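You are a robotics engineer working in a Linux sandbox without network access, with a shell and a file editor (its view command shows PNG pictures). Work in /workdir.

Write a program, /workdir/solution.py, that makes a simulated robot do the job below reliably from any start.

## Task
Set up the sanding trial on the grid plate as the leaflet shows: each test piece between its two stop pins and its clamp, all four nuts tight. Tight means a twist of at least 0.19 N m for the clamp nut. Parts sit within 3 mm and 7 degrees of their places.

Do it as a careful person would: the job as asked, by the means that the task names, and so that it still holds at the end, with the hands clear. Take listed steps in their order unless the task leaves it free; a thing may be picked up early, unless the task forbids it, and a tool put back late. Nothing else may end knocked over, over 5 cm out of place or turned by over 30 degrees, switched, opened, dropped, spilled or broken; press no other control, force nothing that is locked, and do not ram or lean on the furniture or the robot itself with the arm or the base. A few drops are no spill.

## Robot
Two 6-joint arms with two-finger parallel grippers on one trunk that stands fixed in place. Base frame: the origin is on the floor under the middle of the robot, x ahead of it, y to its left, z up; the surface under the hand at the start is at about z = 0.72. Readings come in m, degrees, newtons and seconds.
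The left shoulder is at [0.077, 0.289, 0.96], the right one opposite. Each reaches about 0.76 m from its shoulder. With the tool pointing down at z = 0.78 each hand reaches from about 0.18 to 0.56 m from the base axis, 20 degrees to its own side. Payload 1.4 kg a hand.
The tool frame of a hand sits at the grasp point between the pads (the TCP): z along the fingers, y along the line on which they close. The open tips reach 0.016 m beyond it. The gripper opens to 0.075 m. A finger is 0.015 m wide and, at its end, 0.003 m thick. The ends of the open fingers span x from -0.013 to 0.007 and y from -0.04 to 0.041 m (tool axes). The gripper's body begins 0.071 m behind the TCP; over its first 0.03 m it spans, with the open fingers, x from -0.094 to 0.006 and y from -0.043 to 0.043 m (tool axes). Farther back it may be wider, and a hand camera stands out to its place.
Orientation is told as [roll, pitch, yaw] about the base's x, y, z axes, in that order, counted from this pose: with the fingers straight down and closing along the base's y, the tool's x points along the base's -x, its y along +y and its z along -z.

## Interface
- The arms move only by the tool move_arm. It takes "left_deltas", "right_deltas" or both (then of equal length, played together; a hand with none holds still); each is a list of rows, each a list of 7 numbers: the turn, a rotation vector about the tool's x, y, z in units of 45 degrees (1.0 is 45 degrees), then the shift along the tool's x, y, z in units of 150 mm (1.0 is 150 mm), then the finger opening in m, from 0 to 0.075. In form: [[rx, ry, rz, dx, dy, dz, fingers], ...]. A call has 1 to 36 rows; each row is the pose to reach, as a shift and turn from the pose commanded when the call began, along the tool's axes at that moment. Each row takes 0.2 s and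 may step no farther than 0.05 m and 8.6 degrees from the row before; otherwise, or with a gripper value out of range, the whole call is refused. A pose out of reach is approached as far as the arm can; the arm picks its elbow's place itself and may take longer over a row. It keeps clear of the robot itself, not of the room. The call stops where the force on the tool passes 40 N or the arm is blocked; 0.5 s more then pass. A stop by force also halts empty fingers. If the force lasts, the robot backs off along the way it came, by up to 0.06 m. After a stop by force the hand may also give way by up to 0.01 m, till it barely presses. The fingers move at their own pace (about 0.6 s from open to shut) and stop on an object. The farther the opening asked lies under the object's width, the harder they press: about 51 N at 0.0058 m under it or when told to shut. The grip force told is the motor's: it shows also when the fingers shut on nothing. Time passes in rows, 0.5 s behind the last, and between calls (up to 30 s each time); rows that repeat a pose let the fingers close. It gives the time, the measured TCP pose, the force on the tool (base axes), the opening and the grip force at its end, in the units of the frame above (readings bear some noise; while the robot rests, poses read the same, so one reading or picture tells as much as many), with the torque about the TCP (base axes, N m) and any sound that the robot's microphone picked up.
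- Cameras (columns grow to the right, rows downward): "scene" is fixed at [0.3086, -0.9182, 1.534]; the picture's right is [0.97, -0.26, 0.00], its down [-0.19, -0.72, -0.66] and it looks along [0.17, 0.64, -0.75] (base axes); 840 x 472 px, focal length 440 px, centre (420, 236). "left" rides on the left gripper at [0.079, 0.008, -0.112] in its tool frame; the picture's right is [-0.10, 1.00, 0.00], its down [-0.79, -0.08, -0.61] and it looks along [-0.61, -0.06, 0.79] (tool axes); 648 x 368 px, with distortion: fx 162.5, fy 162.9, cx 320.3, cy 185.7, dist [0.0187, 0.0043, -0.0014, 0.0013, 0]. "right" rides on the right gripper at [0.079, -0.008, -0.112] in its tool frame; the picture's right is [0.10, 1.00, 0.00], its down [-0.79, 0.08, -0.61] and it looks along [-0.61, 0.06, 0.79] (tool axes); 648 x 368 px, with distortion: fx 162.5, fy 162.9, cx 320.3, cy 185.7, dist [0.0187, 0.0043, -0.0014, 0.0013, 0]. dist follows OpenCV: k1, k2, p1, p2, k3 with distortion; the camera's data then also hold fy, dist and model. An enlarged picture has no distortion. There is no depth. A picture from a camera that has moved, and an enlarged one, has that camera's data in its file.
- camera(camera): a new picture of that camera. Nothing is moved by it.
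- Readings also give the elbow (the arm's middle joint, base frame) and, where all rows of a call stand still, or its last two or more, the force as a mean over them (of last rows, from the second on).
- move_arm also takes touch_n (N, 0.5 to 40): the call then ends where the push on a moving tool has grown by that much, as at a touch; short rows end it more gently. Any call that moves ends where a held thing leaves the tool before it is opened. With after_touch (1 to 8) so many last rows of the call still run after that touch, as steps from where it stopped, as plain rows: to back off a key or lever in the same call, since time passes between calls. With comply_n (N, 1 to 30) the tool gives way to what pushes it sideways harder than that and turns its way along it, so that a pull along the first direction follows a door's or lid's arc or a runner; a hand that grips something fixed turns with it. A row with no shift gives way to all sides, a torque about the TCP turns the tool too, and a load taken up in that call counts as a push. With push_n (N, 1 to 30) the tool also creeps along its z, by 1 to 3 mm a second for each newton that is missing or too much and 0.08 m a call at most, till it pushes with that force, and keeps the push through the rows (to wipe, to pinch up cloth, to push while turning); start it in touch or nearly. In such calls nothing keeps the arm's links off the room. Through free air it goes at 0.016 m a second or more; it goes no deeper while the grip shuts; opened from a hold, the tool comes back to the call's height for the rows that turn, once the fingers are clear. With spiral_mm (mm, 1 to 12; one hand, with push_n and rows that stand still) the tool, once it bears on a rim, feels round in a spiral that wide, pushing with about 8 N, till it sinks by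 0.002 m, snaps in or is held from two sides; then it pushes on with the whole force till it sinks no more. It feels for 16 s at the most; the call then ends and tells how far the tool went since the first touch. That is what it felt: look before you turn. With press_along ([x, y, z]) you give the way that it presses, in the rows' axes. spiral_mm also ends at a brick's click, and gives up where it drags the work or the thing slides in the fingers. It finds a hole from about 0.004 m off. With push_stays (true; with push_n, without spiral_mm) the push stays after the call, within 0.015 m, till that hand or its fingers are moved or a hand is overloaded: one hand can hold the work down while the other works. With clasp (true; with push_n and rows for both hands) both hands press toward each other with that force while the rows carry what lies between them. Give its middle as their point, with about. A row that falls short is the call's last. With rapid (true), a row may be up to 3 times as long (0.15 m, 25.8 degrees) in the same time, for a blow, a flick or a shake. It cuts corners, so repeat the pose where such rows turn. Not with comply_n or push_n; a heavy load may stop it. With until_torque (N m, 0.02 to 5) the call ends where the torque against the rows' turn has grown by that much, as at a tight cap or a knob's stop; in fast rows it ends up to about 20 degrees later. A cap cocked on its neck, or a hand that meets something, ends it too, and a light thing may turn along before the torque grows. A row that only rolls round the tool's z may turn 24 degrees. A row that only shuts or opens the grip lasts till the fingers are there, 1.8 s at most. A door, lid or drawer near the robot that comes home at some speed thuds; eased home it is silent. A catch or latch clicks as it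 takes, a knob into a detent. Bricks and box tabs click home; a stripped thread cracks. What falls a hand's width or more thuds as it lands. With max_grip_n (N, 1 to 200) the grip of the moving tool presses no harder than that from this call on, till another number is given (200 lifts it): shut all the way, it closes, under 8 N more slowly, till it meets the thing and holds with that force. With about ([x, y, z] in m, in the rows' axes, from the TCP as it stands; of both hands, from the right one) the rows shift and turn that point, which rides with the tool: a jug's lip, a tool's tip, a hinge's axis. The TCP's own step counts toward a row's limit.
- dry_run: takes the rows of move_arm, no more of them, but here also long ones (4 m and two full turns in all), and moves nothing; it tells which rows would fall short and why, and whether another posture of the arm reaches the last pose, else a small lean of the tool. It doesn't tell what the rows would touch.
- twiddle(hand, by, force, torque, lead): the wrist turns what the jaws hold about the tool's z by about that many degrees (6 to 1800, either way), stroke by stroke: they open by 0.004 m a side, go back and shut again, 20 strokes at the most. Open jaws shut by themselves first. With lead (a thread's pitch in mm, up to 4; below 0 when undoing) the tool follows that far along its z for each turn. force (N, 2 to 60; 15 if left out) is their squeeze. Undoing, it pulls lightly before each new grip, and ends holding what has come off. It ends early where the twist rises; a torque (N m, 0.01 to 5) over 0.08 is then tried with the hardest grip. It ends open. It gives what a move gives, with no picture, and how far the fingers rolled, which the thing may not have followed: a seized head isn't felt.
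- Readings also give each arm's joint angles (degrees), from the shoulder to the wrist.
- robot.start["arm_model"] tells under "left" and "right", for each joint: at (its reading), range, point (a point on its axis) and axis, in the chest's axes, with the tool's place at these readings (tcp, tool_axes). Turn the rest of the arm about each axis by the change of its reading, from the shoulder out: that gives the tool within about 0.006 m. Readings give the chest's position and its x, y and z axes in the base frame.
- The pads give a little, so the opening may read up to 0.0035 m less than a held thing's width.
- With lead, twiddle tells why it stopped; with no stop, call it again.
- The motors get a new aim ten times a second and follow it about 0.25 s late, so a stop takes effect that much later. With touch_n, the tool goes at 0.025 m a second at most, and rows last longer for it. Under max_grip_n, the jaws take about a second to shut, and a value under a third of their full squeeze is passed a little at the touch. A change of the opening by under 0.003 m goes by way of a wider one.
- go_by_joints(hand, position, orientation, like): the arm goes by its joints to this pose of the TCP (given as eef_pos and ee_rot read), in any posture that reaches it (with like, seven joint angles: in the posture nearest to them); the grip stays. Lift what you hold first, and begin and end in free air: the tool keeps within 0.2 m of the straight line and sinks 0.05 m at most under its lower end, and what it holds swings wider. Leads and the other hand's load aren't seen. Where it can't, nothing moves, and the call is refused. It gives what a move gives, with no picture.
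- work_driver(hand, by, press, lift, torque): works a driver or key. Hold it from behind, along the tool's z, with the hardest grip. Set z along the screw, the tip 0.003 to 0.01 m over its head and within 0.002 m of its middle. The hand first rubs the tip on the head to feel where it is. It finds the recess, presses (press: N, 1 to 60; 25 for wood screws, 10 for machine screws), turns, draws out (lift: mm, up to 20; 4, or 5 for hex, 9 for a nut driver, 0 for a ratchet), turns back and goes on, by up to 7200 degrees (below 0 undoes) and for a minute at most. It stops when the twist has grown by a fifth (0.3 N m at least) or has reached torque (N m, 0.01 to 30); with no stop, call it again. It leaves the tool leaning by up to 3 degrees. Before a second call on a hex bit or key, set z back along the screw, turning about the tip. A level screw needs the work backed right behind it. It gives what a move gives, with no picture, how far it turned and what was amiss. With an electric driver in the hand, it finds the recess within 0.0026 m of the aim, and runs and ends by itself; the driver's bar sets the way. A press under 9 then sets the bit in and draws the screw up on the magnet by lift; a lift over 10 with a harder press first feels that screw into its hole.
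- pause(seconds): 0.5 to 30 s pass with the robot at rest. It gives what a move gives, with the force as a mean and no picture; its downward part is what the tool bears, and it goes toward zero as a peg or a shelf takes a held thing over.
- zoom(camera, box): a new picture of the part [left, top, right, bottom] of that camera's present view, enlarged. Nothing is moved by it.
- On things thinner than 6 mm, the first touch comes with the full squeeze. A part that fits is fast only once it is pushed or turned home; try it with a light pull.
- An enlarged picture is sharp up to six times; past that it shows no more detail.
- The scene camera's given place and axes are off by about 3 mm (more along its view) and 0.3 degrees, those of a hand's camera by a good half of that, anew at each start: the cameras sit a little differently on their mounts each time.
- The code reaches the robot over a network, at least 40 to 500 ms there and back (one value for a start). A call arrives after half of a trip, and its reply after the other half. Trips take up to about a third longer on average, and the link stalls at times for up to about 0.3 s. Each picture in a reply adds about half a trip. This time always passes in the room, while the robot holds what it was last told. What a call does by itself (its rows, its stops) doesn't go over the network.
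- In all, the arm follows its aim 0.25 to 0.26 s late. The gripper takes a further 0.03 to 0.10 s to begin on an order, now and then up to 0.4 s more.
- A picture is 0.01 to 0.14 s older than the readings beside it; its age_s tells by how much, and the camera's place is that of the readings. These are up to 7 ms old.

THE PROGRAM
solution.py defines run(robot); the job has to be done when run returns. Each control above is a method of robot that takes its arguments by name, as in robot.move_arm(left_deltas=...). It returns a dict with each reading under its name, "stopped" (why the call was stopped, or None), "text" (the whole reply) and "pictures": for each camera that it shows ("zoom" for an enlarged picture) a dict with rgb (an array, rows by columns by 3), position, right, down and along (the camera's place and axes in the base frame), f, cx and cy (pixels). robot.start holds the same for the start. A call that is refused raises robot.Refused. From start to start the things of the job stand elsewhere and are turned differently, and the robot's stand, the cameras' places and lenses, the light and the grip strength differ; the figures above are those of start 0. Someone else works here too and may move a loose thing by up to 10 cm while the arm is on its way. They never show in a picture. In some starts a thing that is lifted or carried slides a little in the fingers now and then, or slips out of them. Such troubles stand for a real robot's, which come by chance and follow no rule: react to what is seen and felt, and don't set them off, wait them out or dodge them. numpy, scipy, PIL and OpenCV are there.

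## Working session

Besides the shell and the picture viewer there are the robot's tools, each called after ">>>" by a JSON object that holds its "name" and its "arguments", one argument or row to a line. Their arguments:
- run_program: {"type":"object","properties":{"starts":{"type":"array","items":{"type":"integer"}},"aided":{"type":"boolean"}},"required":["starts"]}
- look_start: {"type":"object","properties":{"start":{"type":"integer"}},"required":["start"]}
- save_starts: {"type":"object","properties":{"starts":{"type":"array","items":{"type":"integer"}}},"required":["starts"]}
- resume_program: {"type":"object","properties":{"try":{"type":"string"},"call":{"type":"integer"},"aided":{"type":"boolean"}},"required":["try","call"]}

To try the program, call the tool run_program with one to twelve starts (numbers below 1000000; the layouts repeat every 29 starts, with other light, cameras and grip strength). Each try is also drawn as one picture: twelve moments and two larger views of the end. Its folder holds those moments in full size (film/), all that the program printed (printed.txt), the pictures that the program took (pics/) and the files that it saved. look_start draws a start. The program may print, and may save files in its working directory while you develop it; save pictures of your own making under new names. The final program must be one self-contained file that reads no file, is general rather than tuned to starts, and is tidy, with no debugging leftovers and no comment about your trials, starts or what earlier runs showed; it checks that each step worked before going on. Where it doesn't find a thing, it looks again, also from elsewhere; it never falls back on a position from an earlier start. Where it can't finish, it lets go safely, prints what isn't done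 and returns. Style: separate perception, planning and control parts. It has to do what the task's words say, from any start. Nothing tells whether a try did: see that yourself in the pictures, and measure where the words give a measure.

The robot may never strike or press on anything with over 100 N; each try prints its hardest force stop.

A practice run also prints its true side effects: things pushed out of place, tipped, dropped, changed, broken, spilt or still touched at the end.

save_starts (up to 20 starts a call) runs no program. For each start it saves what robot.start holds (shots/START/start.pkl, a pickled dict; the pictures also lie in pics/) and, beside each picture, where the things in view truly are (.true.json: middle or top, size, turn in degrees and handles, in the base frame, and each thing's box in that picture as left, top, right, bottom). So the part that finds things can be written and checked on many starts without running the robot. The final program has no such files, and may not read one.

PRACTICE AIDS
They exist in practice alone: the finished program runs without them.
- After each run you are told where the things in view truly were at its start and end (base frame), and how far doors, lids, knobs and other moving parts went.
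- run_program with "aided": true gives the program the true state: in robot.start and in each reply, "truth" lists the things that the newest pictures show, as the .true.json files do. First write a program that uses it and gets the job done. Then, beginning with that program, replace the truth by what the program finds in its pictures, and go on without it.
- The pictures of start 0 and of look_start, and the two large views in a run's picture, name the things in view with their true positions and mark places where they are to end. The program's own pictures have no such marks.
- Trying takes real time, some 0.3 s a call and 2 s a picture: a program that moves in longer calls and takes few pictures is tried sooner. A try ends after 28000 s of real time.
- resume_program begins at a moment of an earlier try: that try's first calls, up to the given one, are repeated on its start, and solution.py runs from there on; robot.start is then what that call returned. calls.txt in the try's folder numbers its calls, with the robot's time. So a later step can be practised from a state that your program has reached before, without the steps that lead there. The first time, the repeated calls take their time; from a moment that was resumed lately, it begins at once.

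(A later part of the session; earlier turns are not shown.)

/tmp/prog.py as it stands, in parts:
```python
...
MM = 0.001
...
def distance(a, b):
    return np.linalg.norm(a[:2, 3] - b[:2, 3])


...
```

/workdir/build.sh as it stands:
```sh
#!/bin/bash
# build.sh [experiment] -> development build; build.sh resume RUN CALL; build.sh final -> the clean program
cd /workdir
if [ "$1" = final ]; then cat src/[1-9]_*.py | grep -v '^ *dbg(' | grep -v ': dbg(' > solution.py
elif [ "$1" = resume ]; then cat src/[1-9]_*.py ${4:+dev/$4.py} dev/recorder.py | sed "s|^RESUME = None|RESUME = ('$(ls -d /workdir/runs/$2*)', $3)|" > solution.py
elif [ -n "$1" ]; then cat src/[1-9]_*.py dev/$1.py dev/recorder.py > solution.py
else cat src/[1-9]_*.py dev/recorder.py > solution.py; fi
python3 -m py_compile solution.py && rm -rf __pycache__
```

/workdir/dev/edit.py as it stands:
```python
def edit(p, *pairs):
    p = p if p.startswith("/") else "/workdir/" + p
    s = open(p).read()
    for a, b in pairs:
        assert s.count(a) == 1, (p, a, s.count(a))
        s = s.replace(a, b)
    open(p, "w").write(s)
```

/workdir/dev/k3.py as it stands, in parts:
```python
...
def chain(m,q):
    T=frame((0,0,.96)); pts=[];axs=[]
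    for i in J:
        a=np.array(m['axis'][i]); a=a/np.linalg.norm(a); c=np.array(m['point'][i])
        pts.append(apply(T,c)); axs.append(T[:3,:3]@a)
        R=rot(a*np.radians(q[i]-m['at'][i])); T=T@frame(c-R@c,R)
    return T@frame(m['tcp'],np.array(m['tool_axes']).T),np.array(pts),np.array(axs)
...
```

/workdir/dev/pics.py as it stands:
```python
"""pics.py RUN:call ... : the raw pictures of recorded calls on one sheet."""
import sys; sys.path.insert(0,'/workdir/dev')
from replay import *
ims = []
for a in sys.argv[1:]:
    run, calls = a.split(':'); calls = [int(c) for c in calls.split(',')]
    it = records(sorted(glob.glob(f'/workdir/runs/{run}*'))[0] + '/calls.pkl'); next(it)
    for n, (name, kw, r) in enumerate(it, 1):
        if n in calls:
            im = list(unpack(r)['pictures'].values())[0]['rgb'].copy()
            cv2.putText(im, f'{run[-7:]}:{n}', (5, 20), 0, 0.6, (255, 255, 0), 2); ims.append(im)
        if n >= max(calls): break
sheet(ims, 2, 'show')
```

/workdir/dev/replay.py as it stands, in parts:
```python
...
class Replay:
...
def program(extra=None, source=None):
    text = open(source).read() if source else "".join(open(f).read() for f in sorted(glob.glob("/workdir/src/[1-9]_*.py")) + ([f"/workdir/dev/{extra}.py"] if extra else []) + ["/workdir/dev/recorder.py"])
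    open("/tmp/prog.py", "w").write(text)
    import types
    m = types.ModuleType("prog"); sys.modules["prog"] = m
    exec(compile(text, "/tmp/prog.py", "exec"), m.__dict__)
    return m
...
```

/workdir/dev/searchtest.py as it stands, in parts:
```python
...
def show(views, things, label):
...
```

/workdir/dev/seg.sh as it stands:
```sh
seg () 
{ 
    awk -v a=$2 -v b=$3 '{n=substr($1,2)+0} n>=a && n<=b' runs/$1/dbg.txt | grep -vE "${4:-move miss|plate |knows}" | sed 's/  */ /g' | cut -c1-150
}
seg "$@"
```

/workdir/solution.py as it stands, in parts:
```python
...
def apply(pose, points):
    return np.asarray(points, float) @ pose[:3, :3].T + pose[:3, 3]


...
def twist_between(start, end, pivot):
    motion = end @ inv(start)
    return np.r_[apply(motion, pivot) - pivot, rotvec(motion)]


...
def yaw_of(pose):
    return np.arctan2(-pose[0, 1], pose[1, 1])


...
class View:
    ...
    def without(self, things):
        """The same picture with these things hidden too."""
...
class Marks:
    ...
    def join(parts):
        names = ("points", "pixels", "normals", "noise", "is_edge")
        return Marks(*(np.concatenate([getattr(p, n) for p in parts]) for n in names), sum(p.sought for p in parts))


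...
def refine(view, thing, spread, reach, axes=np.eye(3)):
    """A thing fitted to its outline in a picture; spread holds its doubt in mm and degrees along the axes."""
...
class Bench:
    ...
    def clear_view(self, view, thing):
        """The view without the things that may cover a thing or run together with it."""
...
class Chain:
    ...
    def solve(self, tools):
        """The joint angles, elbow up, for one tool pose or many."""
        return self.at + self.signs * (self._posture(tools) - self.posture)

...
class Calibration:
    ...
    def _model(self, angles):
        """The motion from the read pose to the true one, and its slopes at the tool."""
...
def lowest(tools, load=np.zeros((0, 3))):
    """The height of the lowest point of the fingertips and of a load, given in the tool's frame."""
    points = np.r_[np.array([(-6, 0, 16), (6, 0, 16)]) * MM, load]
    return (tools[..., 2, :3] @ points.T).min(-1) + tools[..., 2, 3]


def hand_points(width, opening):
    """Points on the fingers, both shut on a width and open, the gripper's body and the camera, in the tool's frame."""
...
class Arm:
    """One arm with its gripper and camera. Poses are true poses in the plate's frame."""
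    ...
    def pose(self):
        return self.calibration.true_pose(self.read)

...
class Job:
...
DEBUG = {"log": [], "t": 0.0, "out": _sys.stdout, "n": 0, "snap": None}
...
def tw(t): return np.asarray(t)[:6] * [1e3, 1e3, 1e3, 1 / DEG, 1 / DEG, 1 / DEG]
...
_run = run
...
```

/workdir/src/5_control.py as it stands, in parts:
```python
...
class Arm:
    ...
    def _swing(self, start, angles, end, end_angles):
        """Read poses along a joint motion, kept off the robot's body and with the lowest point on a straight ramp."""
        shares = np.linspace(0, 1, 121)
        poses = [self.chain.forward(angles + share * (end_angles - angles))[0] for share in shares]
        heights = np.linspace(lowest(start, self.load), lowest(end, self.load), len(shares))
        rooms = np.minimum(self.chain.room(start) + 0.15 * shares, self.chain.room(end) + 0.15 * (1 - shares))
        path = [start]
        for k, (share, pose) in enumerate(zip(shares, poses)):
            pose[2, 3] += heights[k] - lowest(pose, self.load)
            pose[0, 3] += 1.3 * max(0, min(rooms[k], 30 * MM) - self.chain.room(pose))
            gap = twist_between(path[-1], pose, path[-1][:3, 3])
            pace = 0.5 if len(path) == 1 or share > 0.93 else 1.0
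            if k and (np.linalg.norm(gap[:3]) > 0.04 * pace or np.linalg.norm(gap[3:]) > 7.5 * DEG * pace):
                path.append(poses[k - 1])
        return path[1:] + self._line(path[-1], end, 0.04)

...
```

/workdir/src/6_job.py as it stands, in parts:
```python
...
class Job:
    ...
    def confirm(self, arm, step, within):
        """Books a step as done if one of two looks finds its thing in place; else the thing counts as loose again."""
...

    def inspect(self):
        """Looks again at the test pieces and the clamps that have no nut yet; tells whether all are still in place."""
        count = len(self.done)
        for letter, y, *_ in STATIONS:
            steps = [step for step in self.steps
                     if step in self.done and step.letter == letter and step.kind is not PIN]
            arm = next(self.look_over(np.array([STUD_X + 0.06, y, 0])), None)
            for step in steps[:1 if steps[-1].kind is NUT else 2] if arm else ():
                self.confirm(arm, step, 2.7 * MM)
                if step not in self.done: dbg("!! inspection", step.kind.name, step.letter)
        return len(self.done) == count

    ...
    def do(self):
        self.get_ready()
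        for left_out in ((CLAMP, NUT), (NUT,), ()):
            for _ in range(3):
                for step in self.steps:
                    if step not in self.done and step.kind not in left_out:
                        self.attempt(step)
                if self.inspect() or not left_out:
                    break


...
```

View /workdir/runs/039_start17/film.png

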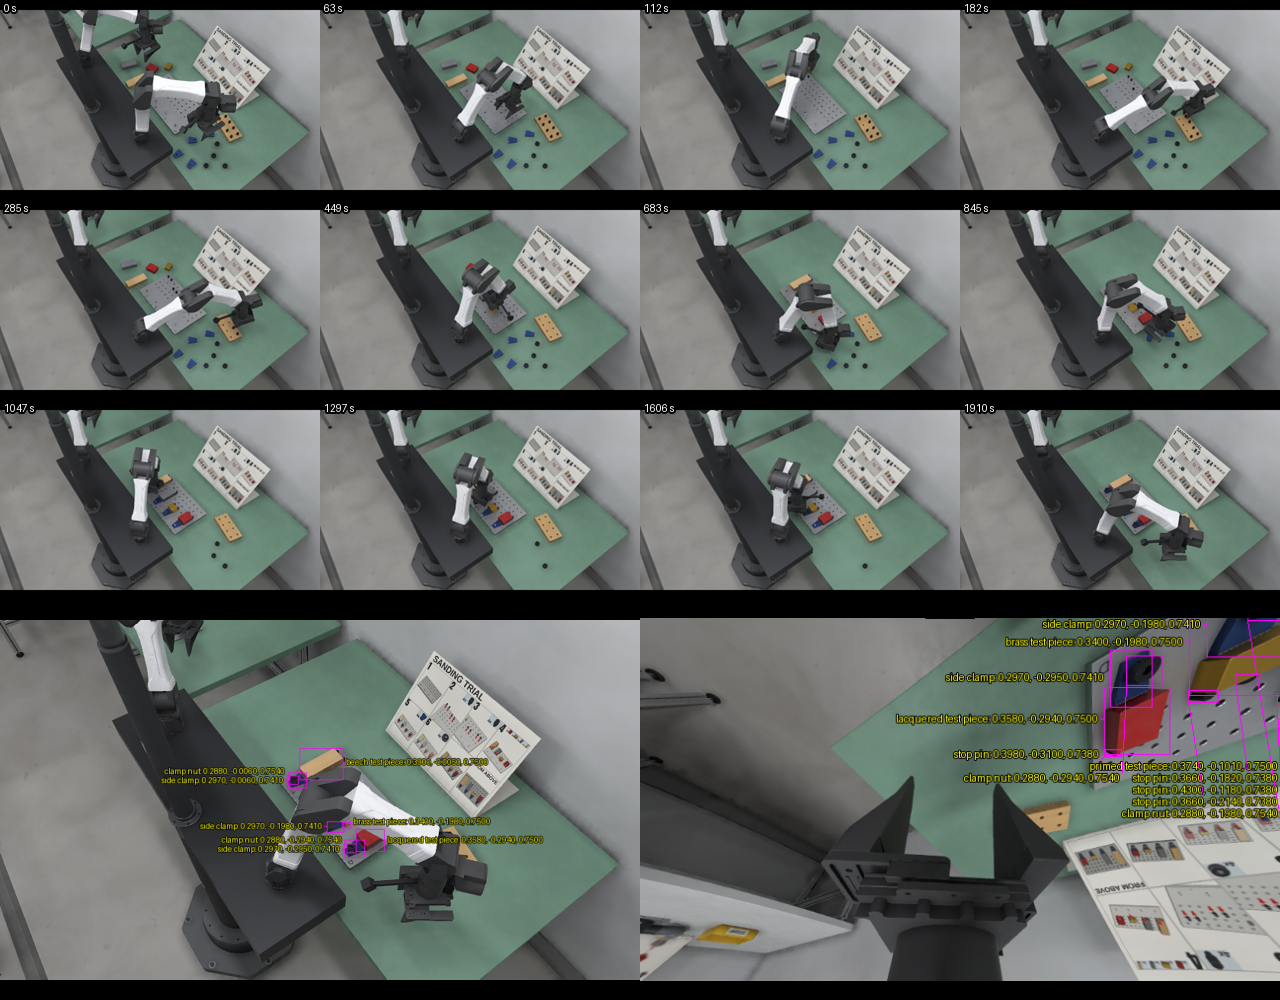

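```bash
cd /workdir && bash dev/seg.sh 039_start17 290 500 'move miss|plate |settle|knows|line up' | head -90; echo; bash dev/seg.sh 039_start35 570 600 'move miss|plate |settle|knows|line up'
```

```text
#290 328s hold [ 0.57 -0.03 -0.78 -0.04 0.48 0.12] 0.75
#299 337s sink 4 [-0.55 -0.37 4.63 -0.09 -0.37 0.1 ] [ 0.6 -0.6 1.4]
#300 338s sink -3 [-0.21 -0.16 -0.18 -0.18 -0.47 0.08] [-1.1 -1.2 4.3]
#305 343s measured stop pin [ 0.18 0.16 -0.46 0.03 0. 0. ] 0.77
#305 343s STEP beech test piece A
#305 343s leg right final cost 0.8 tilts [-10, -10] yaws -4 0 width 50 64
#310 347s spot [-0.05 -0.12 0.23 0. 0.03 0.05] 0.74 z -15.7
#312 349s spot [ 0.72 0.36 -0.03 0.01 -0.02 -0.02] 0.79 z -15.7
#317 354s spot [-0.2 -0.6 0.44 0. 0.02 0.04] 0.93 z -15.3
#318 356s closed 0.0495 [1. 2.4 0.2]
#319 356s hold [-0.25 0.12 -0.99 -0.12 -0.02 0.01] 0.85
#320 360s lifted 0.0495 [-1.2 -1.5 -1.7]
#323 362s hold [-0.26 0.26 0.01 -0.49 -0.4 -0.02] 1.0
#334 370s laid [ 1.04 0.28 0.2 -0.22 0.15 -0.04] [-3.8 -1.3 1.2]
#339 374s measured beech test piece [ 0.77 0.41 -0.06 0. -0.08 0.18] 0.88
#339 374s STEP primed test piece B
#340 380s leg left final cost 0.7 tilts [10, 10] yaws -16 0 width 50 64
#345 383s spot [-0.04 -0.2 -0.46 -0. 0.03 -0.07] 1.0 z -16.5
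#347 385s spot [ 0.29 0.46 -0.11 0.02 0.05 -0.02] 0.96 z -16.6
#352 390s spot [ 0.01 -0.33 -0.09 -0.01 0.01 0.05] 0.97 z -16.7
#353 391s closed 0.0495 [-1.5 -0.1 0.7]
#354 391s hold [ 0.51 0.08 0.62 -0. -0.14 -0.03] 0.99
#355 395s lifted 0.0495 [-0.1 0.5 -2.5]
#358 398s hold [ 1.23 0.03 5.24 0.01 -2.57 0.23] 0.69
#369 407s laid [ 1.86 0.78 -2. -0.02 -0.28 0.12] [-1.1 0. 1.3]
#371 409s hold [-0.52 -0.01 1.3 0.01 -0.19 -0.11] 0.7
#381 416s laid [ 0.33 1.12 -0.56 0.26 -0.01 0.16] [ 1.3 -2.4 1.3]
#386 420s measured primed test piece [-0.28 0.33 -0.08 -0.02 0.09 -1.22] 0.86
#386 420s STEP brass test piece C
#387 426s leg right final cost 3.4 tilts [30, 30] yaws 26 90 width 36 50
#392 432s spot [ 0.69 0.26 -1.12 0.04 -0.09 -0.02] 0.81 z -17.2
#394 434s spot [ 0.75 0.1 0.46 0.1 -0.15 -0.07] 0.78 z -16.8
#396 436s spot [ 0.59 0.31 0.23 0.04 -0.05 0.03] 0.95 z -16.5
#397 438s closed 0.0359 [-2.8 -0.7 1.5]
#398 438s hold [-0.81 0.17 -0.28 -0.04 -0.14 0.15] 1.0
#399 441s lifted 0.0359 [ 2.2 2.1 -4.8]
#402 445s hold [ 0.49 -0.16 0.42 0.23 0.16 0.1 ] 0.31
#402 445s hold2 [ 2.48 -0.08 4.14 0.07 1.17 0.05] 0.94
#417 456s laid [ 0.73 0.69 0.56 0.13 -0.02 0.08] [-0.8 -1.1 -1.2]
#422 461s measured brass test piece [-0.76 -1.79 -0. 0.2 -0.02 -0.02] 0.73
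#422 461s STEP lacquered test piece D
#422 461s leg right final cost 2.4 tilts [-20, -20] yaws -70 0 width 50 64
#427 468s spot [-0.33 -0.51 -1.39 0.06 0.02 -0.48] 0.96 z -17.4
#429 470s spot [ 0.36 -0.04 0.4 0.08 0.01 -0.04] 0.91 z -17.0
#434 475s spot [ 0.07 0.05 -0.23 0.11 -0.01 0.02] 0.89 z -17.3
#435 477s closed 0.0492 [1.1 0. 2.9]
#436 477s hold [ 0.3 0.13 -0.18 -0.79 0.67 -0.07] 0.97
#437 481s lifted 0.0492 [ 1.9 1.7 -2.6]
#440 484s hold [-0.31 0.1 0.16 0.04 -1.15 -0.05] 0.9
#449 492s laid [-0.87 -0.05 1.12 0.01 0.4 0.05] [-1.2 -0.7 0.4]
#454 496s measured lacquered test piece [ 0.9 -0.14 -0.2 0. -0.04 -0.05] 0.86
#457 499s measured beech test piece [ 1.31 0.76 -0.07 -0. 0.02 -0.25] 0.87
#460 501s measured primed test piece [-0.65 4.28 -0.09 -0.03 0.03 0.02] 0.73
#463 503s measured primed test piece [-0.63 4.3 -0.09 -0.02 0.02 0.06] 0.71
#469 513s search primed test piece [ 7. 53. 14.] 0 0.7 [ 7. 52. 15.] 5 0.71
#469 513s !! inspection primed test piece B
#472 522s measured brass test piece [-1.05 -2.55 -0.33 0.07 0.02 0.09] 0.62
#475 524s measured brass test piece [-1.06 -2.7 -0.43 0.06 0.05 0.14] 0.6
#481 534s search brass test piece [-26. -50. 14.] 0 0.69 [-24. -50. 14.] 6 0.76
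#481 534s !! inspection brass test piece C
#484 541s measured lacquered test piece [ 0.84 -0.24 -0.23 0. -0.01 -0.23] 0.96
#484 541s STEP primed test piece B
#484 541s leg right final cost 0.1 tilts [0, 0] yaws 0 0 width 50 64
#489 544s spot [ 0.32 -0.73 -0.33 -0.01 0.05 0.14] 0.74 z -0.3
#491 545s spot [0.54 0.04 0.07 0.01 0.09 0.07] 0.71 z -0.3
#493 547s spot [-0.59 0.08 0.4 0.02 0.13 0.1 ] 0.83 z 0.1
#494 549s closed 0.0495 [-0.2 0.4 0.2]
#495 549s hold [-0.15 0.04 -0.14 0.05 0.05 0.24] 0.93
#496 552s lifted 0.0495 [ 4.3 1.8 -1.7]
#499 553s hold [ 0.16 0.02 -0.04 -0.08 -0.11 -0.01] 0.98

#571 651s measured lacquered test piece [ 0.1 -0.06 -0.16 0. -0.04 -0.47] 0.78
#573 651s measured clamp [ 0.82 -0.29 -3.43 0.01 -0.12 -1.48] 0.92
#573 651s STEP nut A
#573 651s leg right final cost 0.0 tilts [0, 0] yaws -30 30 width 25 39
#578 655s spot [ 0.26 -0.2 -1.13 0.01 -0.01 -0. ] 0.82 z -17.2
#580 657s spot [-0.53 0.23 1.13 0. 0. 0. ] 0.0 z -16.0
#580 657s !! the nut does not lie as it seemed to
#580 657s STEP nut A
#587 670s search nut [ -38. -254. -8.] 0 0.91 [ -38. -254. -9.] 8 0.91
#587 670s leg right final cost 0.0 tilts [0, 0] yaws -52 30 width 25 39
#592 680s spot [ 0.11 -0.33 -1.14 0.01 -0.01 0. ] 0.88 z -17.2
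#594 682s spot [ 1.46 -1.04 0.12 -0.01 0.01 -0. ] 0.87 z -17.0
#599 687s spot [-1.23 -0.25 0.13 0. 0.01 0. ] 0.83 z -16.9
#600 689s closed 0.0234 [-0.2 0.8 0.7]
```

```bash
cd /workdir && cat > dev/track.py <<'EOF'
"""track.py RUN first last: follows the placed pieces through the wide pictures of a try."""
import sys; sys.path.insert(0,'/workdir/dev')
from replay import *
folder = sorted(glob.glob("/workdir/runs/" + sys.argv[1] + "*"))[0]; first, last = int(sys.argv[2]), int(sys.argv[3])
m = program(source=folder + "/solution.py"); m.DEBUG["out"] = open("/tmp/show.txt", "w")
glance = m.Job.glance
def glance2(self, arm, *a):
    v = glance(self, arm, *a)
    if m.DEBUG["n"] >= first:
        out = []
        for step, t in self.done.items():
            if step.kind in m.PIECES:
                s = m.refine(self.bench.clear_view(v.without([arm.held] * bool(arm.held)), t), t, (3, 3, .3, .1, .1, 5), 7 * m.MM)
                out.append(f"{t.kind.name[:5]} {np.round((s.pose - step.place)[:2, 3] * 1e3, 1)} {s.score:.2f}")
        print(m.DEBUG["n"], arm.side, np.round(arm.pose[:3, 3] * 1e3), round(m.yaw_of(arm.pose) / m.DEG), " | ".join(out))
    return v
m.Job.glance = glance2
try: m._run(Replay(folder, m.DEBUG, stop=last))
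except End as e: print(e)
EOF
python3 dev/track.py 039_start17 384 462; bash dev/seg.sh 039_start17 386 426 'plate |knows' | grep -E 'move miss|leg' | head -40
```

```text
385 left [ 7. 48. 56.] 0 beech [1.2 0.6] 1.00
391 right [146. 231.  53.] 26 beech [0.8 2.2] 0.50 | prime [-0.3  0.3] 0.00
401 right [-24. -54.  63.] 90 beech [1.  0.3] 0.81 | prime [-0.8  2.6] 0.55
405 right [-32. -56.  37.] 90 beech [1.5 2.3] 1.00 | prime [0.8 3. ] 0.56
407 right [-29. -55.  32.] 90 beech [1.7 2.8] 0.92 | prime [0.6 3.9] 0.50
409 right [-28. -56.  30.] 90 beech [ 0.6 -0.3] 0.33 | prime [0.6 3.8] 0.48
411 right [-24. -57.  30.] 90 beech [ 1.6 -0.7] 0.25 | prime [-0.1  1.9] 0.40
413 right [-32. -55.  37.] 90 beech [1.7 2.2] 0.85 | prime [1.1 5.3] 0.65
415 right [-26. -56.  34.] 90 beech [1.7 2.6] 1.00 | prime [1.1 3.8] 0.59
417 right [-25. -57.  27.] 90 beech [1.3 0.4] 0.17 | prime [0.8 2.3] 0.48
421 right [-26. -58.  57.] 90 beech [3.  0.1] 0.81 | prime [1.3 4. ] 0.71
426 right [ 58. 279.  55.] -69 beech [1.4 0.1] 0.42 | prime [-0.3  0.3] 0.00 | brass [-0.6 -1.8] 0.25
439 right [  -8. -143.   67.] 0 beech [1.7 1.2] 0.86 | prime [1.4 6. ] 0.36 | brass [-0.7 -2.4] 0.72
443 right [ -10. -144.   38.] 0 beech [2.  1.6] 0.86 | prime [0.6 5.5] 0.46 | brass [-0.7 -2.3] 0.61
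445 right [  -8. -144.   32.] 0 beech [2.  0.9] 0.91 | prime [0.1 5.5] 0.49 | brass [-0.7 -2.3] 0.64
447 right [  -6. -144.   30.] 0 beech [1.8 0.7] 0.86 | prime [-0.1  5.5] 0.46 | brass [-0.8 -2.4] 0.69
449 right [  -4. -144.   26.] 0 beech [1.8 0.9] 0.86 | prime [-0.2  5.2] 0.40 | brass [-0.6 -2.5] 0.76
453 right [  -1. -144.   55.] 0 beech [1.8 1.3] 0.91 | prime [1.1 6.9] 0.18 | brass [-0.7 -2.5] 0.76
456 right [-18. 147.  69.] 45 prime [0.4 4.8] 0.84 | brass [-0.8 -1.8] 0.00 | lacqu [ 0.9 -0.1] 0.00
459 right [-17.  47.  70.] 34 brass [ 3.6 -5.3] 0.14 | lacqu [ 1.3 -0.3] 0.75 | beech [1.8 2. ] 0.95
462 right [ 7. 47. 72.] 32 brass [ 1.  -2.6] 0.69 | lacqu [ 0.7 -0.5] 0.68 | beech [1.4 1.7] 0.94
stop
#387 426s move miss [ 1.1 1.68 -0.07 0.73 0.11 0.04] way 667 [ 1. 1.8 -1.1]
#387 426s leg right final cost 3.4 tilts [30, 30] yaws 26 90 width 36 50
#390 432s move miss [-0.58 -0.77 -3.61 -0.25 -0.22 0.15] way 682 [-13.8 -12.7 0.8]
#393 434s move miss [ 0.12 -0.67 1.15 -0.33 0.24 -0.12] way 21 [-0.9 -0.8 -0.1]
#395 436s move miss [-0.89 -0.48 0.72 -0.39 0.3 -0.05] way 28 [-1.4 -2.3 1.1]
#399 441s move miss [-0.22 -1.13 1.03 0.33 0.15 -0.38] way 59 [ 2.2 2.1 -4.8]
#400 445s move miss [ 0.82 0.46 0.12 0.53 -0.1 -0.12] way 327 [ 1.2 0.5 -4.3]
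#403 446s move miss [-0.84 -0.36 0.53 -0.31 0.15 0.17] way 16 [-0.3 0. -2.8]
#404 448s move miss [-0.32 0.23 -0.91 -0.32 -0.01 0.18] way 15 [ 0.4 1. -2.3]
#406 449s move miss [-0.63 1.49 -1.78 0.13 0.09 -0. ] way 5 [-2.5 0.2 -3.5]
#408 450s move miss [-1.87 0.24 -0.58 0.13 0.28 -0.16] way 3 [-0.7 0.9 -2.6]
#410 451s move miss [ 1.71 -0.44 -0.21 -0.05 -0.26 0.09] way 2 [ 1.2 0.7 -3.7]
#412 453s move miss [ 0.31 0.81 -0.12 -0.07 -0.05 0.19] way 12 [ 4.3 0. -6.8]
#414 454s move miss [ 2.2 -0.21 0.4 0.13 -0.07 -0.16] way 6 [ 1.8 1.1 -3.5]
#416 456s move miss [-0.75 -0.39 1.33 -0.16 0.08 0.01] way 9 [-0.8 -1.1 -1.2]
#420 461s move miss [-0.91 -0.84 0.08 -0.22 0.05 0.18] way 30 [ 0.2 0.9 -1.4]
#422 461s leg right final cost 2.4 tilts [-20, -20] yaws -70 0 width 50 64
#425 468s move miss [ 1.44 -2.13 -1.84 -0.21 -0.14 0.26] way 347 [-3.3 -3.1 1.3]
```

```bash
cd /workdir && python3 dev/pics.py 039_start17:385,386,459,460; bash dev/seg.sh 039_start17 380 388 'knows'; sed -n '380,392p' runs/039_start17/calls.txt | cut -c1-220
```

```text
#380 416s move miss [-0.66 -0.95 2.09 -0.21 0.01 -0.12] way 9 [ 1.3 -2.4 1.3]
#381 416s plate [ 0.33 0.37 -0.43 0.06 0. 0.04] sd [0.15 0.12 0.16] 1.0 14
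#381 416s laid [ 0.33 1.12 -0.56 0.26 -0.01 0.16] [ 1.3 -2.4 1.3]
#384 420s move miss [ 2.19 -2.76 0.68 -0.73 -0.48 0.04] way 27 [ 4. -4.5 -0.1]
#385 420s plate [ 0.15 -0.77 0.41 -0.12 -0.1 -0.06] sd [0.17 0.13 0.19] 1.0 15
#386 420s measured primed test piece [-0.28 0.33 -0.08 -0.02 0.09 -1.22] 0.86
#386 420s STEP brass test piece C
#387 426s move miss [ 1.1 1.68 -0.07 0.73 0.11 0.04] way 667 [ 1. 1.8 -1.1]
#387 426s leg right final cost 3.4 tilts [30, 30] yaws 26 90 width 36 50
380 416.1 s move_arm
381 416.2 s camera
382 417.3 s move_arm
383 418.5 s move_arm
384 420.1 s move_arm
385 420.2 s camera
386 420.4 s zoom
387 426.4 s move_arm
388 426.5 s dry_run
389 426.7 s dry_run
390 432.5 s move_arm
391 432.6 s camera
392 433.0 s zoom
```

View /workdir/pics/show.png

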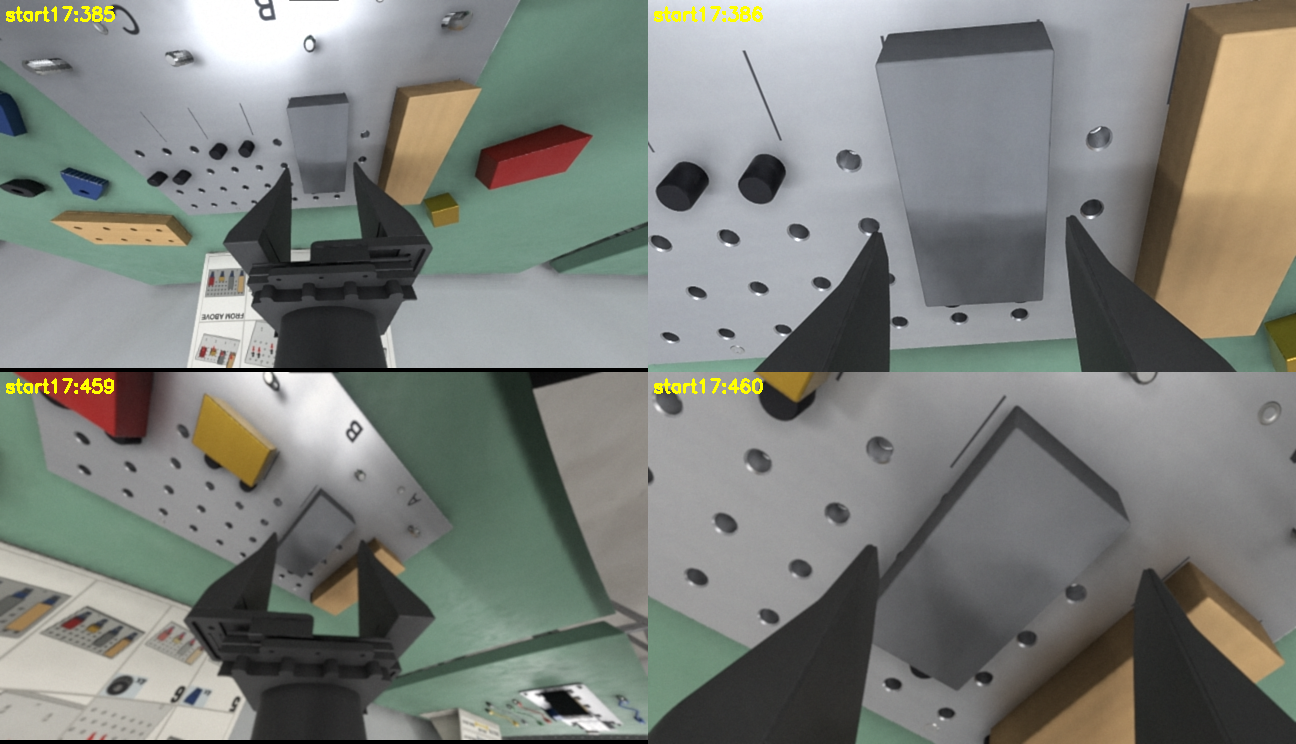

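```bash
cd /workdir && cat > dev/paths.py <<'EOF'
"""paths.py RUN call…: the planned true path of some moves."""
import sys; sys.path.insert(0,'/workdir/dev')
from replay import *
folder = sorted(glob.glob("/workdir/runs/" + sys.argv[1] + "*"))[0]; calls = [int(a) for a in sys.argv[2:]]
m = program(source=folder + "/solution.py"); m.DEBUG["out"] = open("/tmp/show.txt", "w")
path = m.Arm._path
def path2(self, goals, step, within):
    poses = path(self, goals, step, within)
    if m.DEBUG["n"] + 1 in calls and step != 0.1:
        print("call", m.DEBUG["n"] + 1, self.side, "grip", self.grip, "aim-read", m.tw(m.twist_between(self.read, self.drive.aim, self.read[:3, 3])).round(1))
        for p in [self.read] + poses:
            a = self.chain.solve(p); t = self.calibration._model(a)[0] @ p
            tips = m.apply(t, [(x * 1e-3, s * self.grip / 2, 0.016) for x in (-6, 6) for s in (-1, 1)])
            body = m.apply(t, m.hand_points(self.grip, self.grip))
            print("  ", np.round(t[:3, 3] * 1e3), "low", round(m.lowest(t, self.load) * 1e3), "tips", np.round(tips[:, 2] * 1e3), "hand", np.round(body[body[:, 2].argmin()] * 1e3), np.round(a / m.DEG))
    return poses
m.Arm._path = path2
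try: m._run(Replay(folder, m.DEBUG, stop=max(calls)))
except End as e: print(e)
EOF
python3 dev/paths.py 039_start17 387 390 400
```

```text
call 387 left grip 0.0592 aim-read [ 1.   1.1  5.5 -0.1 -0.1 -0. ]
   [ 7. 48. 56.] low 40 tips [41. 41. 40. 39.] hand [ 3. 79. 40.] [50. 77. 22. 79. 96. 47.]
   [18. 59. 58.] low 42 tips [43. 43. 42. 42.] hand [13. 90. 42.] [48. 76. 24. 78. 95. 46.]
   [43. 89. 63.] low 47 tips [48. 48. 47. 47.] hand [ 38. 120.  47.] [44. 73. 28. 77. 95. 43.]
   [ 66. 121.  68.] low 52 tips [53. 53. 52. 52.] hand [64. 88. 52.] [39. 71. 32. 76. 95. 41.]
   [ 85. 154.  73.] low 57 tips [58. 58. 56. 57.] hand [ 84. 122.  57.] [35. 69. 35. 75. 95. 38.]
   [101. 189.  78.] low 62 tips [62. 63. 61. 62.] hand [101. 157.  62.] [31. 66. 39. 73. 95. 35.]
   [114. 225.  83.] low 66 tips [67. 68. 66. 67.] hand [115. 193.  66.] [27. 64. 43. 72. 95. 33.]
   [124. 262.  88.] low 71 tips [72. 73. 71. 72.] hand [125. 230.  71.] [22. 62. 46. 71. 95. 30.]
   [130. 298.  93.] low 76 tips [77. 78. 75. 77.] hand [132. 267.  76.] [18. 59. 50. 70. 94. 27.]
   [133. 335.  97.] low 81 tips [81. 83. 80. 81.] hand [135. 303.  81.] [14. 57. 53. 70. 94. 25.]
   [132. 372. 102.] low 86 tips [86. 87. 85. 86.] hand [135. 340.  85.] [10. 54. 57. 69. 94. 22.]
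   [128. 407. 107.] low 90 tips [90. 92. 89. 91.] hand [132. 376.  90.] [ 5. 52. 60. 68. 94. 19.]
   [121. 442. 111.] low 95 tips [95. 97. 94. 96.] hand [126. 411.  95.] [ 1. 50. 63. 67. 94. 17.]
   [111. 476. 116.] low 100 tips [100. 101.  99. 100.] hand [117. 444.  99.] [-3. 47. 67. 66. 94. 14.]
   [ 98. 508. 121.] low 104 tips [104. 106. 103. 105.] hand [105. 477. 104.] [-8. 45. 70. 66. 94. 11.]
   [ 83. 538. 125.] low 109 tips [109. 110. 108. 110.] hand [ 90. 507. 109.] [-12.  43.  73.  65.  93.   8.]
   [ 61. 571. 131.] low 114 tips [114. 116. 114. 115.] hand [ 69. 540. 114.] [-17.  40.  77.  65.  93.   5.]
   [ 36. 601. 136.] low 120 tips [120. 121. 119. 121.] hand [ 46. 571. 120.] [-22.  37.  81.  64.  93.   2.]
   [  9. 628. 142.] low 125 tips [125. 126. 125. 126.] hand [ 19. 598. 125.] [-27.  34.  85.  64.  93.  -1.]
   [-20. 651. 147.] low 131 tips [131. 132. 130. 131.] hand [ -9. 620. 131.] [-32.  31.  88.  63.  93.  -5.]
   [-51. 669. 152.] low 136 tips [136. 137. 136. 137.] hand [-39. 639. 136.] [-37.  27.  92.  63.  92.  -8.]
   [-83. 684. 158.] low 142 tips [142. 142. 141. 142.] hand [-70. 654. 142.] [-43.  24.  95.  63.  92. -11.]
   [-99. 690. 160.] low 144 tips [144. 145. 144. 144.] hand [-86. 660. 145.] [-45.  23.  97.  63.  92. -13.]
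   [-116.  695.  163.] low 147 tips [147. 147. 147. 147.] hand [-102.  665.  147.] [-48.  21.  98.  63.  92. -14.]
   [-132.  698.  166.] low 150 tips [150. 150. 150. 150.] hand [-118.  669.  150.] [-50.  19. 100.  64.  92. -16.]
   [-148.  701.  168.] low 152 tips [152. 152. 152. 152.] hand [-172.  723.  153.] [-53.  18. 102.  64.  92. -18.]
call 390 right grip 0.05 aim-read [-1.  -1.2  0.9 -0.4 -0.1  0. ]
   [-125. -386.  168.] low 152 tips [152. 152. 151. 152.] hand [-145. -405.  152.] [-51.  18. 100.  63.  88. -15.]
   [-111. -386.  165.] low 149 tips [149. 149. 149. 149.] hand [-130. -405.  149.] [-48.  19.  99.  62.  88. -15.]
   [ -75. -379.  159.] low 143 tips [144. 143. 143. 143.] hand [ -66. -353.  143.] [-43.  22.  96.  60.  89. -13.]
   [ -39. -369.  153.] low 137 tips [138. 137. 137. 136.] hand [ -31. -342.  136.] [-38.  25.  93.  58.  89. -11.]
   [  -3. -353.  147.] low 130 tips [132. 131. 131. 130.] hand [   3. -326.  130.] [-32.  28.  90.  57.  90. -10.]
   [  27. -335.  142.] low 125 tips [128. 125. 126. 124.] hand [  32. -309.  124.] [-28.  31.  87.  56.  90.  -8.]
   [  56. -314.  136.] low 120 tips [123. 120. 121. 118.] hand [  60. -288.  119.] [-23.  33.  85.  54.  90.  -7.]
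   [  83. -290.  131.] low 114 tips [118. 115. 116. 113.] hand [  87. -263.  113.] [-19.  36.  82.  53.  91.  -5.]
   [ 109. -262.  126.] low 109 tips [113. 110. 110. 107.] hand [ 111. -235.  108.] [-14.  38.  79.  52.  91.  -4.]
   [ 132. -230.  120.] low 103 tips [108. 105. 105. 102.] hand [ 133. -204.  102.] [-10.  41.  76.  51.  91.  -2.]
   [ 152. -196.  115.] low 98 tips [103.  99.  99.  96.] hand [ 152. -170.   97.] [-5. 43. 73. 50. 92. -1.]
   [ 167. -166.  110.] low 93 tips [98. 95. 95. 92.] hand [ 166. -140.   92.] [-1. 45. 71. 49. 92.  0.]
   [ 179. -134.  106.] low 89 tips [94. 91. 90. 87.] hand [ 178. -107.   87.] [ 3. 47. 68. 48. 92.  2.]
   [ 189. -100.  101.] low 84 tips [89. 86. 85. 83.] hand [187. -74.  83.] [ 6. 49. 66. 47. 92.  3.]
   [196. -65.  96.] low 79 tips [85. 82. 81. 78.] hand [193. -39.  78.] [10. 51. 63. 47. 93.  4.]
   [200. -29.  92.] low 75 tips [80. 78. 76. 73.] hand [197.  -3.  74.] [14. 54. 61. 46. 93.  5.]
   [202.   8.  87.] low 70 tips [76. 73. 71. 69.] hand [197.  34.  69.] [18. 56. 58. 45. 93.  7.]
   [200.  45.  82.] low 65 tips [71. 69. 66. 64.] hand [195.  72.  64.] [22. 58. 56. 45. 94.  8.]
   [195.  83.  77.] low 60 tips [66. 64. 61. 59.] hand [189. 109.  59.] [25. 60. 53. 44. 94.  9.]
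   [188. 121.  72.] low 55 tips [61. 60. 56. 54.] hand [181. 147.  55.] [29. 62. 51. 43. 94. 10.]
   [177. 159.  67.] low 50 tips [56. 55. 51. 50.] hand [169. 185.  50.] [33. 64. 48. 42. 94. 12.]
   [172. 174.  65.] low 48 tips [54. 53. 48. 48.] hand [164. 199.  48.] [35. 64. 47. 42. 95. 12.]
   [166. 188.  63.] low 46 tips [52. 51. 46. 46.] hand [158. 214.  46.] [36. 65. 46. 42. 95. 12.]
   [160. 203.  61.] low 44 tips [50. 50. 44. 44.] hand [151. 229.  44.] [38. 66. 45. 42. 95. 13.]
   [153. 218.  59.] low 42 tips [48. 48. 42. 42.] hand [144. 243.  42.] [39. 67. 44. 41. 95. 13.]
   [146. 232.  57.] low 40 tips [46. 46. 40. 40.] hand [137. 258.  40.] [41. 68. 43. 41. 95. 14.]
call 400 right grip 0 aim-read [14.9 10.3 32.9  3.2 -4.1 -0.2]
   [143. 229.  64.] low 41 tips [53. 53. 47. 47.] hand [146. 228.  47.] [40. 66. 45. 42. 95. 15.]
   [143. 214.  64.] low 41 tips [53. 53. 47. 47.] hand [144. 216.  48.] [39. 64. 48. 41. 94. 11.]
   [141. 177.  66.] low 40 tips [54. 54. 49. 49.] hand [141. 179.  49.] [36. 59. 57. 40. 90.  2.]
   [135. 141.  67.] low 40 tips [54. 54. 50. 50.] hand [134. 143.  50.] [33. 54. 65. 38. 87. -7.]
   [125. 106.  68.] low 40 tips [55. 55. 51. 51.] hand [124. 108.  51.] [ 30.  49.  74.  37.  83. -17.]
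   [110.  70.  68.] low 41 tips [55. 55. 51. 51.] hand [108.  71.  52.] [ 26.  44.  83.  35.  79. -27.]
   [91. 37. 68.] low 41 tips [55. 55. 51. 51.] hand [93. 36. 52.] [ 23.  39.  92.  34.  75. -37.]
   [68.  8. 68.] low 40 tips [55. 55. 51. 51.] hand [69.  7. 51.] [ 20.  34. 101.  32.  71. -47.]
   [ 41. -18.  66.] low 40 tips [54. 54. 49. 49.] hand [ 43. -18.  50.] [ 16.  28. 111.  31.  67. -57.]
   [ 11. -39.  64.] low 39 tips [52. 52. 47. 47.] hand [ 13. -38.  48.] [ 13.  23. 120.  30.  63. -68.]
   [ -4. -47.  63.] low 39 tips [52. 52. 46. 46.] hand [ -2. -45.  46.] [ 11.  20. 124.  29.  61. -72.]
   [-19. -54.  63.] low 40 tips [52. 52. 46. 46.] hand [-21. -52.  46.] [ 10.  18. 128.  29.  60. -77.]
   [-24. -56.  63.] low 40 tips [52. 52. 46. 46.] hand [-27. -54.  46.] [  9.  17. 130.  29.  59. -79.]
stop
```

```bash
cd /workdir && cat > /tmp/e.py <<'EOF'
import sys; sys.path.insert(0,'/workdir/dev')
from edit import edit
edit('/workdir/src/5_control.py',
("""        \"\"\"Read poses along a joint motion, kept off the robot's body and with the lowest point on a straight ramp.\"\"\"
""", """        \"\"\"Read poses along a joint motion, kept off the robot's body.

        The lowest point follows a straight ramp, so that a load cannot fall far; an empty hand arches over it.
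        \"\"\"
"""),
("""        heights = np.linspace(lowest(start, self.load), lowest(end, self.load), len(shares))
""", """        heights = np.linspace(lowest(start, self.load), lowest(end, self.load), len(shares))
        if not self.held:
            heights += np.minimum(12 * MM, 0.5 * distance(start, end) * np.minimum(shares, 1 - shares))
"""))
edit('/workdir/src/6_job.py',
("    def inspect(self):", "    def inspect(self, within):"),
("self.confirm(arm, step, 2.7 * MM)", "self.confirm(arm, step, within)"),
("if self.inspect() or not left_out:", "if self.inspect((2.7 if left_out else 3.0) * MM):"))
EOF
python3 /tmp/e.py; cat > dev/exprelay.py <<'EOF'

# ---- experiment: the last inspection rejects every piece once
_inspect, _once = Job.inspect, []
def _inspect2(self, within):
    if len(self.done) == len(self.steps) and not _once:
        _once.append(1); within = 0.0
    return _inspect(self, within)
Job.inspect = _inspect2
EOF
ls runs/039_start36/snap_* | sed 's/.*snap_//' | sort -n | tail -2; ls runs/039_start16/snap_* | sed 's/.*snap_//' | sort -n | tail -2
```

```text
876.pkl
989.pkl
798.pkl
926.pkl
```

```bash
cd /workdir && ./build.sh exprelay
```

```text
(no output)
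```

>>> {"name": "run_program", "arguments": {
  "starts": [41,32,46],
  "aided": true
}}

```text
start 41: the program ran to its end; ended at 2289 s after 1446 calls; force stops 0; side effects: none; picture: runs/040_start41/film.png
truly, at the start (base frame, m): beech test piece middle [0.269, 0.15, 0.734], turned -106.0 degrees; stop pin middle [0.571, -0.215, 0.743], turned -108.0 degrees; stop pin middle [0.559, -0.253, 0.743], turned -108.0 degrees; side clamp middle [0.221, -0.32, 0.725], turned -104.0 degrees; primed test piece middle [0.253, 0.237, 0.734], turned -84.0 degrees; stop pin middle [0.546, -0.291, 0.743], turned -108.0 degrees; stop pin middle [0.534, -0.329, 0.743], turned -108.0 degrees; side clamp middle [0.266, -0.452, 0.725], turned -86.0 degrees; brass test piece middle [0.57, 0.036, 0.734], turned -52.0 degrees; stop pin middle [0.609, -0.227, 0.743], turned -108.0 degrees; stop pin middle [0.597, -0.265, 0.743], turned -108.0 degrees; side clamp middle [0.304, -0.324, 0.725], turned -84.0 degrees; lacquered test piece middle [0.449, 0.142, 0.734], turned -69.0 degrees; stop pin middle [0.584, -0.303, 0.743], turned -108.0 degrees; stop pin middle [0.572, -0.341, 0.743], turned -108.0 degrees; side clamp middle [0.452, -0.347, 0.725], turned -2.0 degrees
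truly, at the end (base frame, m): beech test piece middle [0.39, 0.044, 0.75], turned -91.0 degrees; stop pin middle [0.43, -0.068, 0.738], turned -165.0 degrees; stop pin middle [0.43, -0.036, 0.738], turned -75.0 degrees; side clamp middle [0.298, -0.244, 0.741], turned -91.0 degrees; primed test piece middle [0.373, -0.052, 0.75], turned -90.0 degrees; stop pin middle [0.462, 0.028, 0.738], turned -41.0 degrees; stop pin middle [0.462, 0.06, 0.738], turned -75.0 degrees; side clamp middle [0.297, -0.052, 0.741], turned -91.0 degrees; brass test piece middle [0.341, -0.148, 0.75], turned -90.0 degrees; stop pin middle [0.398, -0.26, 0.738], turned -105.0 degrees; stop pin middle [0.398, -0.228, 0.738], turned -105.0 degrees; side clamp middle [0.298, 0.043, 0.741], turned -91.0 degrees; lacquered test piece middle [0.358, -0.244, 0.75], turned -90.0 degrees; stop pin middle [0.366, -0.164, 0.738], turned -91.0 degrees; stop pin middle [0.366, -0.132, 0.738], turned -180.0 degrees; side clamp middle [0.297, -0.148, 0.741], turned -90.0 degrees
The nut at A is tightened to 0.35 N m
The nut at B is tightened to 0.35 N m
The nut at C is tightened to 0.36 N m
The nut at D is tightened to 0.35 N m

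start 32: the program ran to its end; ended at 1944 s after 1330 calls; force stops 0; side effects: none; picture: runs/040_start32/film.png
truly, at the start (base frame, m): beech test piece middle [0.412, 0.038, 0.734], turned -85.0 degrees; stop pin middle [0.623, -0.484, 0.743], turned -110.0 degrees; stop pin middle [0.609, -0.522, 0.743], turned -110.0 degrees; side clamp middle [0.328, -0.453, 0.725], turned -67.0 degrees; primed test piece middle [0.367, 0.153, 0.734], turned -102.0 degrees; stop pin middle [0.595, -0.559, 0.743], turned -110.0 degrees; stop pin middle [0.581, -0.597, 0.743], turned -110.0 degrees; side clamp middle [0.302, -0.52, 0.725], turned -103.0 degrees; brass test piece middle [0.645, -0.063, 0.734], turned -25.0 degrees; stop pin middle [0.66, -0.498, 0.743], turned -110.0 degrees; stop pin middle [0.646, -0.535, 0.743], turned -110.0 degrees; side clamp middle [0.488, -0.509, 0.725], turned 175.0 degrees; lacquered test piece middle [0.542, 0.137, 0.734], turned 142.0 degrees; stop pin middle [0.632, -0.573, 0.743], turned -110.0 degrees; stop pin middle [0.619, -0.61, 0.743], turned -110.0 degrees; side clamp middle [0.407, -0.513, 0.725], turned -95.0 degrees
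truly, at the end (base frame, m): beech test piece middle [0.489, -0.056, 0.75], turned -90.0 degrees; stop pin middle [0.562, -0.072, 0.738], turned -75.0 degrees; stop pin middle [0.53, -0.136, 0.738], turned -75.0 degrees; side clamp middle [0.397, -0.056, 0.741], turned -92.0 degrees; primed test piece middle [0.474, -0.153, 0.75], turned -90.0 degrees; stop pin middle [0.53, -0.168, 0.738], turned -75.0 degrees; stop pin middle [0.562, -0.04, 0.738], turned -45.0 degrees; side clamp middle [0.397, -0.152, 0.741], turned -91.0 degrees; brass test piece middle [0.441, -0.249, 0.75], turned -90.0 degrees; stop pin middle [0.466, -0.233, 0.738], turned -75.0 degrees; stop pin middle [0.466, -0.264, 0.738], turned -90.0 degrees; side clamp middle [0.398, -0.344, 0.741], turned -91.0 degrees; lacquered test piece middle [0.457, -0.345, 0.75], turned 91.0 degrees; stop pin middle [0.498, -0.328, 0.738], turned -103.0 degrees; stop pin middle [0.498, -0.361, 0.738], turned -75.0 degrees; side clamp middle [0.397, -0.249, 0.741], turned -92.0 degrees
The nut at A is tightened to 0.39 N m
The nut at B is tightened to 0.46 N m
The nut at C is tightened to 0.40 N m
The nut at D is tightened to 0.46 N m

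start 46: the program ran to its end; ended at 2035 s after 1383 calls; force stops 0; side effects: none; picture: runs/040_start46/film.png
truly, at the start (base frame, m): beech test piece middle [0.279, 0.102, 0.734], turned -94.0 degrees; stop pin middle [0.514, -0.407, 0.743], turned -101.0 degrees; stop pin middle [0.507, -0.446, 0.743], turned -101.0 degrees; side clamp middle [0.202, -0.432, 0.725], turned -88.0 degrees; primed test piece middle [0.313, 0.252, 0.734], turned -106.0 degrees; stop pin middle [0.499, -0.485, 0.743], turned -101.0 degrees; stop pin middle [0.491, -0.525, 0.743], turned -101.0 degrees; side clamp middle [0.225, -0.514, 0.725], turned -79.0 degrees; brass test piece middle [0.516, 0.083, 0.734], turned 25.0 degrees; stop pin middle [0.554, -0.415, 0.743], turned -101.0 degrees; stop pin middle [0.546, -0.454, 0.743], turned -101.0 degrees; side clamp middle [0.315, -0.414, 0.725], turned 52.0 degrees; lacquered test piece middle [0.421, 0.134, 0.734], turned 20.0 degrees; stop pin middle [0.538, -0.493, 0.743], turned -101.0 degrees; stop pin middle [0.53, -0.532, 0.743], turned -101.0 degrees; side clamp middle [0.416, -0.44, 0.725], turned 43.0 degrees
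truly, at the end (base frame, m): beech test piece middle [0.39, -0.007, 0.75], turned -90.0 degrees; side clamp middle [0.297, -0.006, 0.741], turned -91.0 degrees; primed test piece middle [0.373, -0.102, 0.75], turned -90.0 degrees; stop pin middle [0.43, -0.087, 0.738], turned -105.0 degrees; stop pin middle [0.366, -0.182, 0.738], turned -45.0 degrees; side clamp middle [0.297, -0.198, 0.741], turned -92.0 degrees; brass test piece middle [0.341, -0.198, 0.75], turned -90.0 degrees; stop pin middle [0.43, -0.118, 0.738], turned -89.0 degrees; stop pin middle [0.366, -0.214, 0.738], turned -74.0 degrees; side clamp middle [0.297, -0.102, 0.741], turned -91.0 degrees; lacquered test piece middle [0.358, -0.294, 0.75], turned 90.0 degrees; stop pin middle [0.398, -0.279, 0.738], turned -75.0 degrees; stop pin middle [0.398, -0.311, 0.738], turned -75.0 degrees; side clamp middle [0.298, -0.295, 0.741], turned -91.0 degrees; clamp nut middle [0.288, -0.294, 0.754], turned 65.0 degrees; clamp nut middle [0.288, -0.006, 0.754], turned 86.0 degrees
The nut at A is tightened to 0.61 N m
The nut at B is tightened to 0.44 N m
The nut at C is tightened to 0.36 N m
The nut at D is tightened to 0.37 N m
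```

```bash
cd /workdir; for r in runs/040_*; do echo "== $r"; grep -E '!!|>>|REFUSED|Trace' $r/dbg.txt | grep -v 'torque grew' | grep -v dry_run | cut -c1-170; done
```

```text
== runs/040_start32
#1071 1616s !! inspection beech test piece A
#1083 1634s !! inspection primed test piece B
#1095 1654s !! inspection brass test piece C
#1107 1673s !! inspection lacquered test piece D
== runs/040_start41
#1140 1871s !! inspection beech test piece A
#1152 1893s !! inspection primed test piece B
#1164 1916s !! inspection brass test piece C
#1176 1937s !! inspection lacquered test piece D
== runs/040_start46
#312 370s !! the beech test piece does not sit well
#1180 1785s !! inspection beech test piece A
#1192 1804s !! inspection primed test piece B
#1204 1825s !! inspection brass test piece C
#1216 1844s !! inspection lacquered test piece D
```

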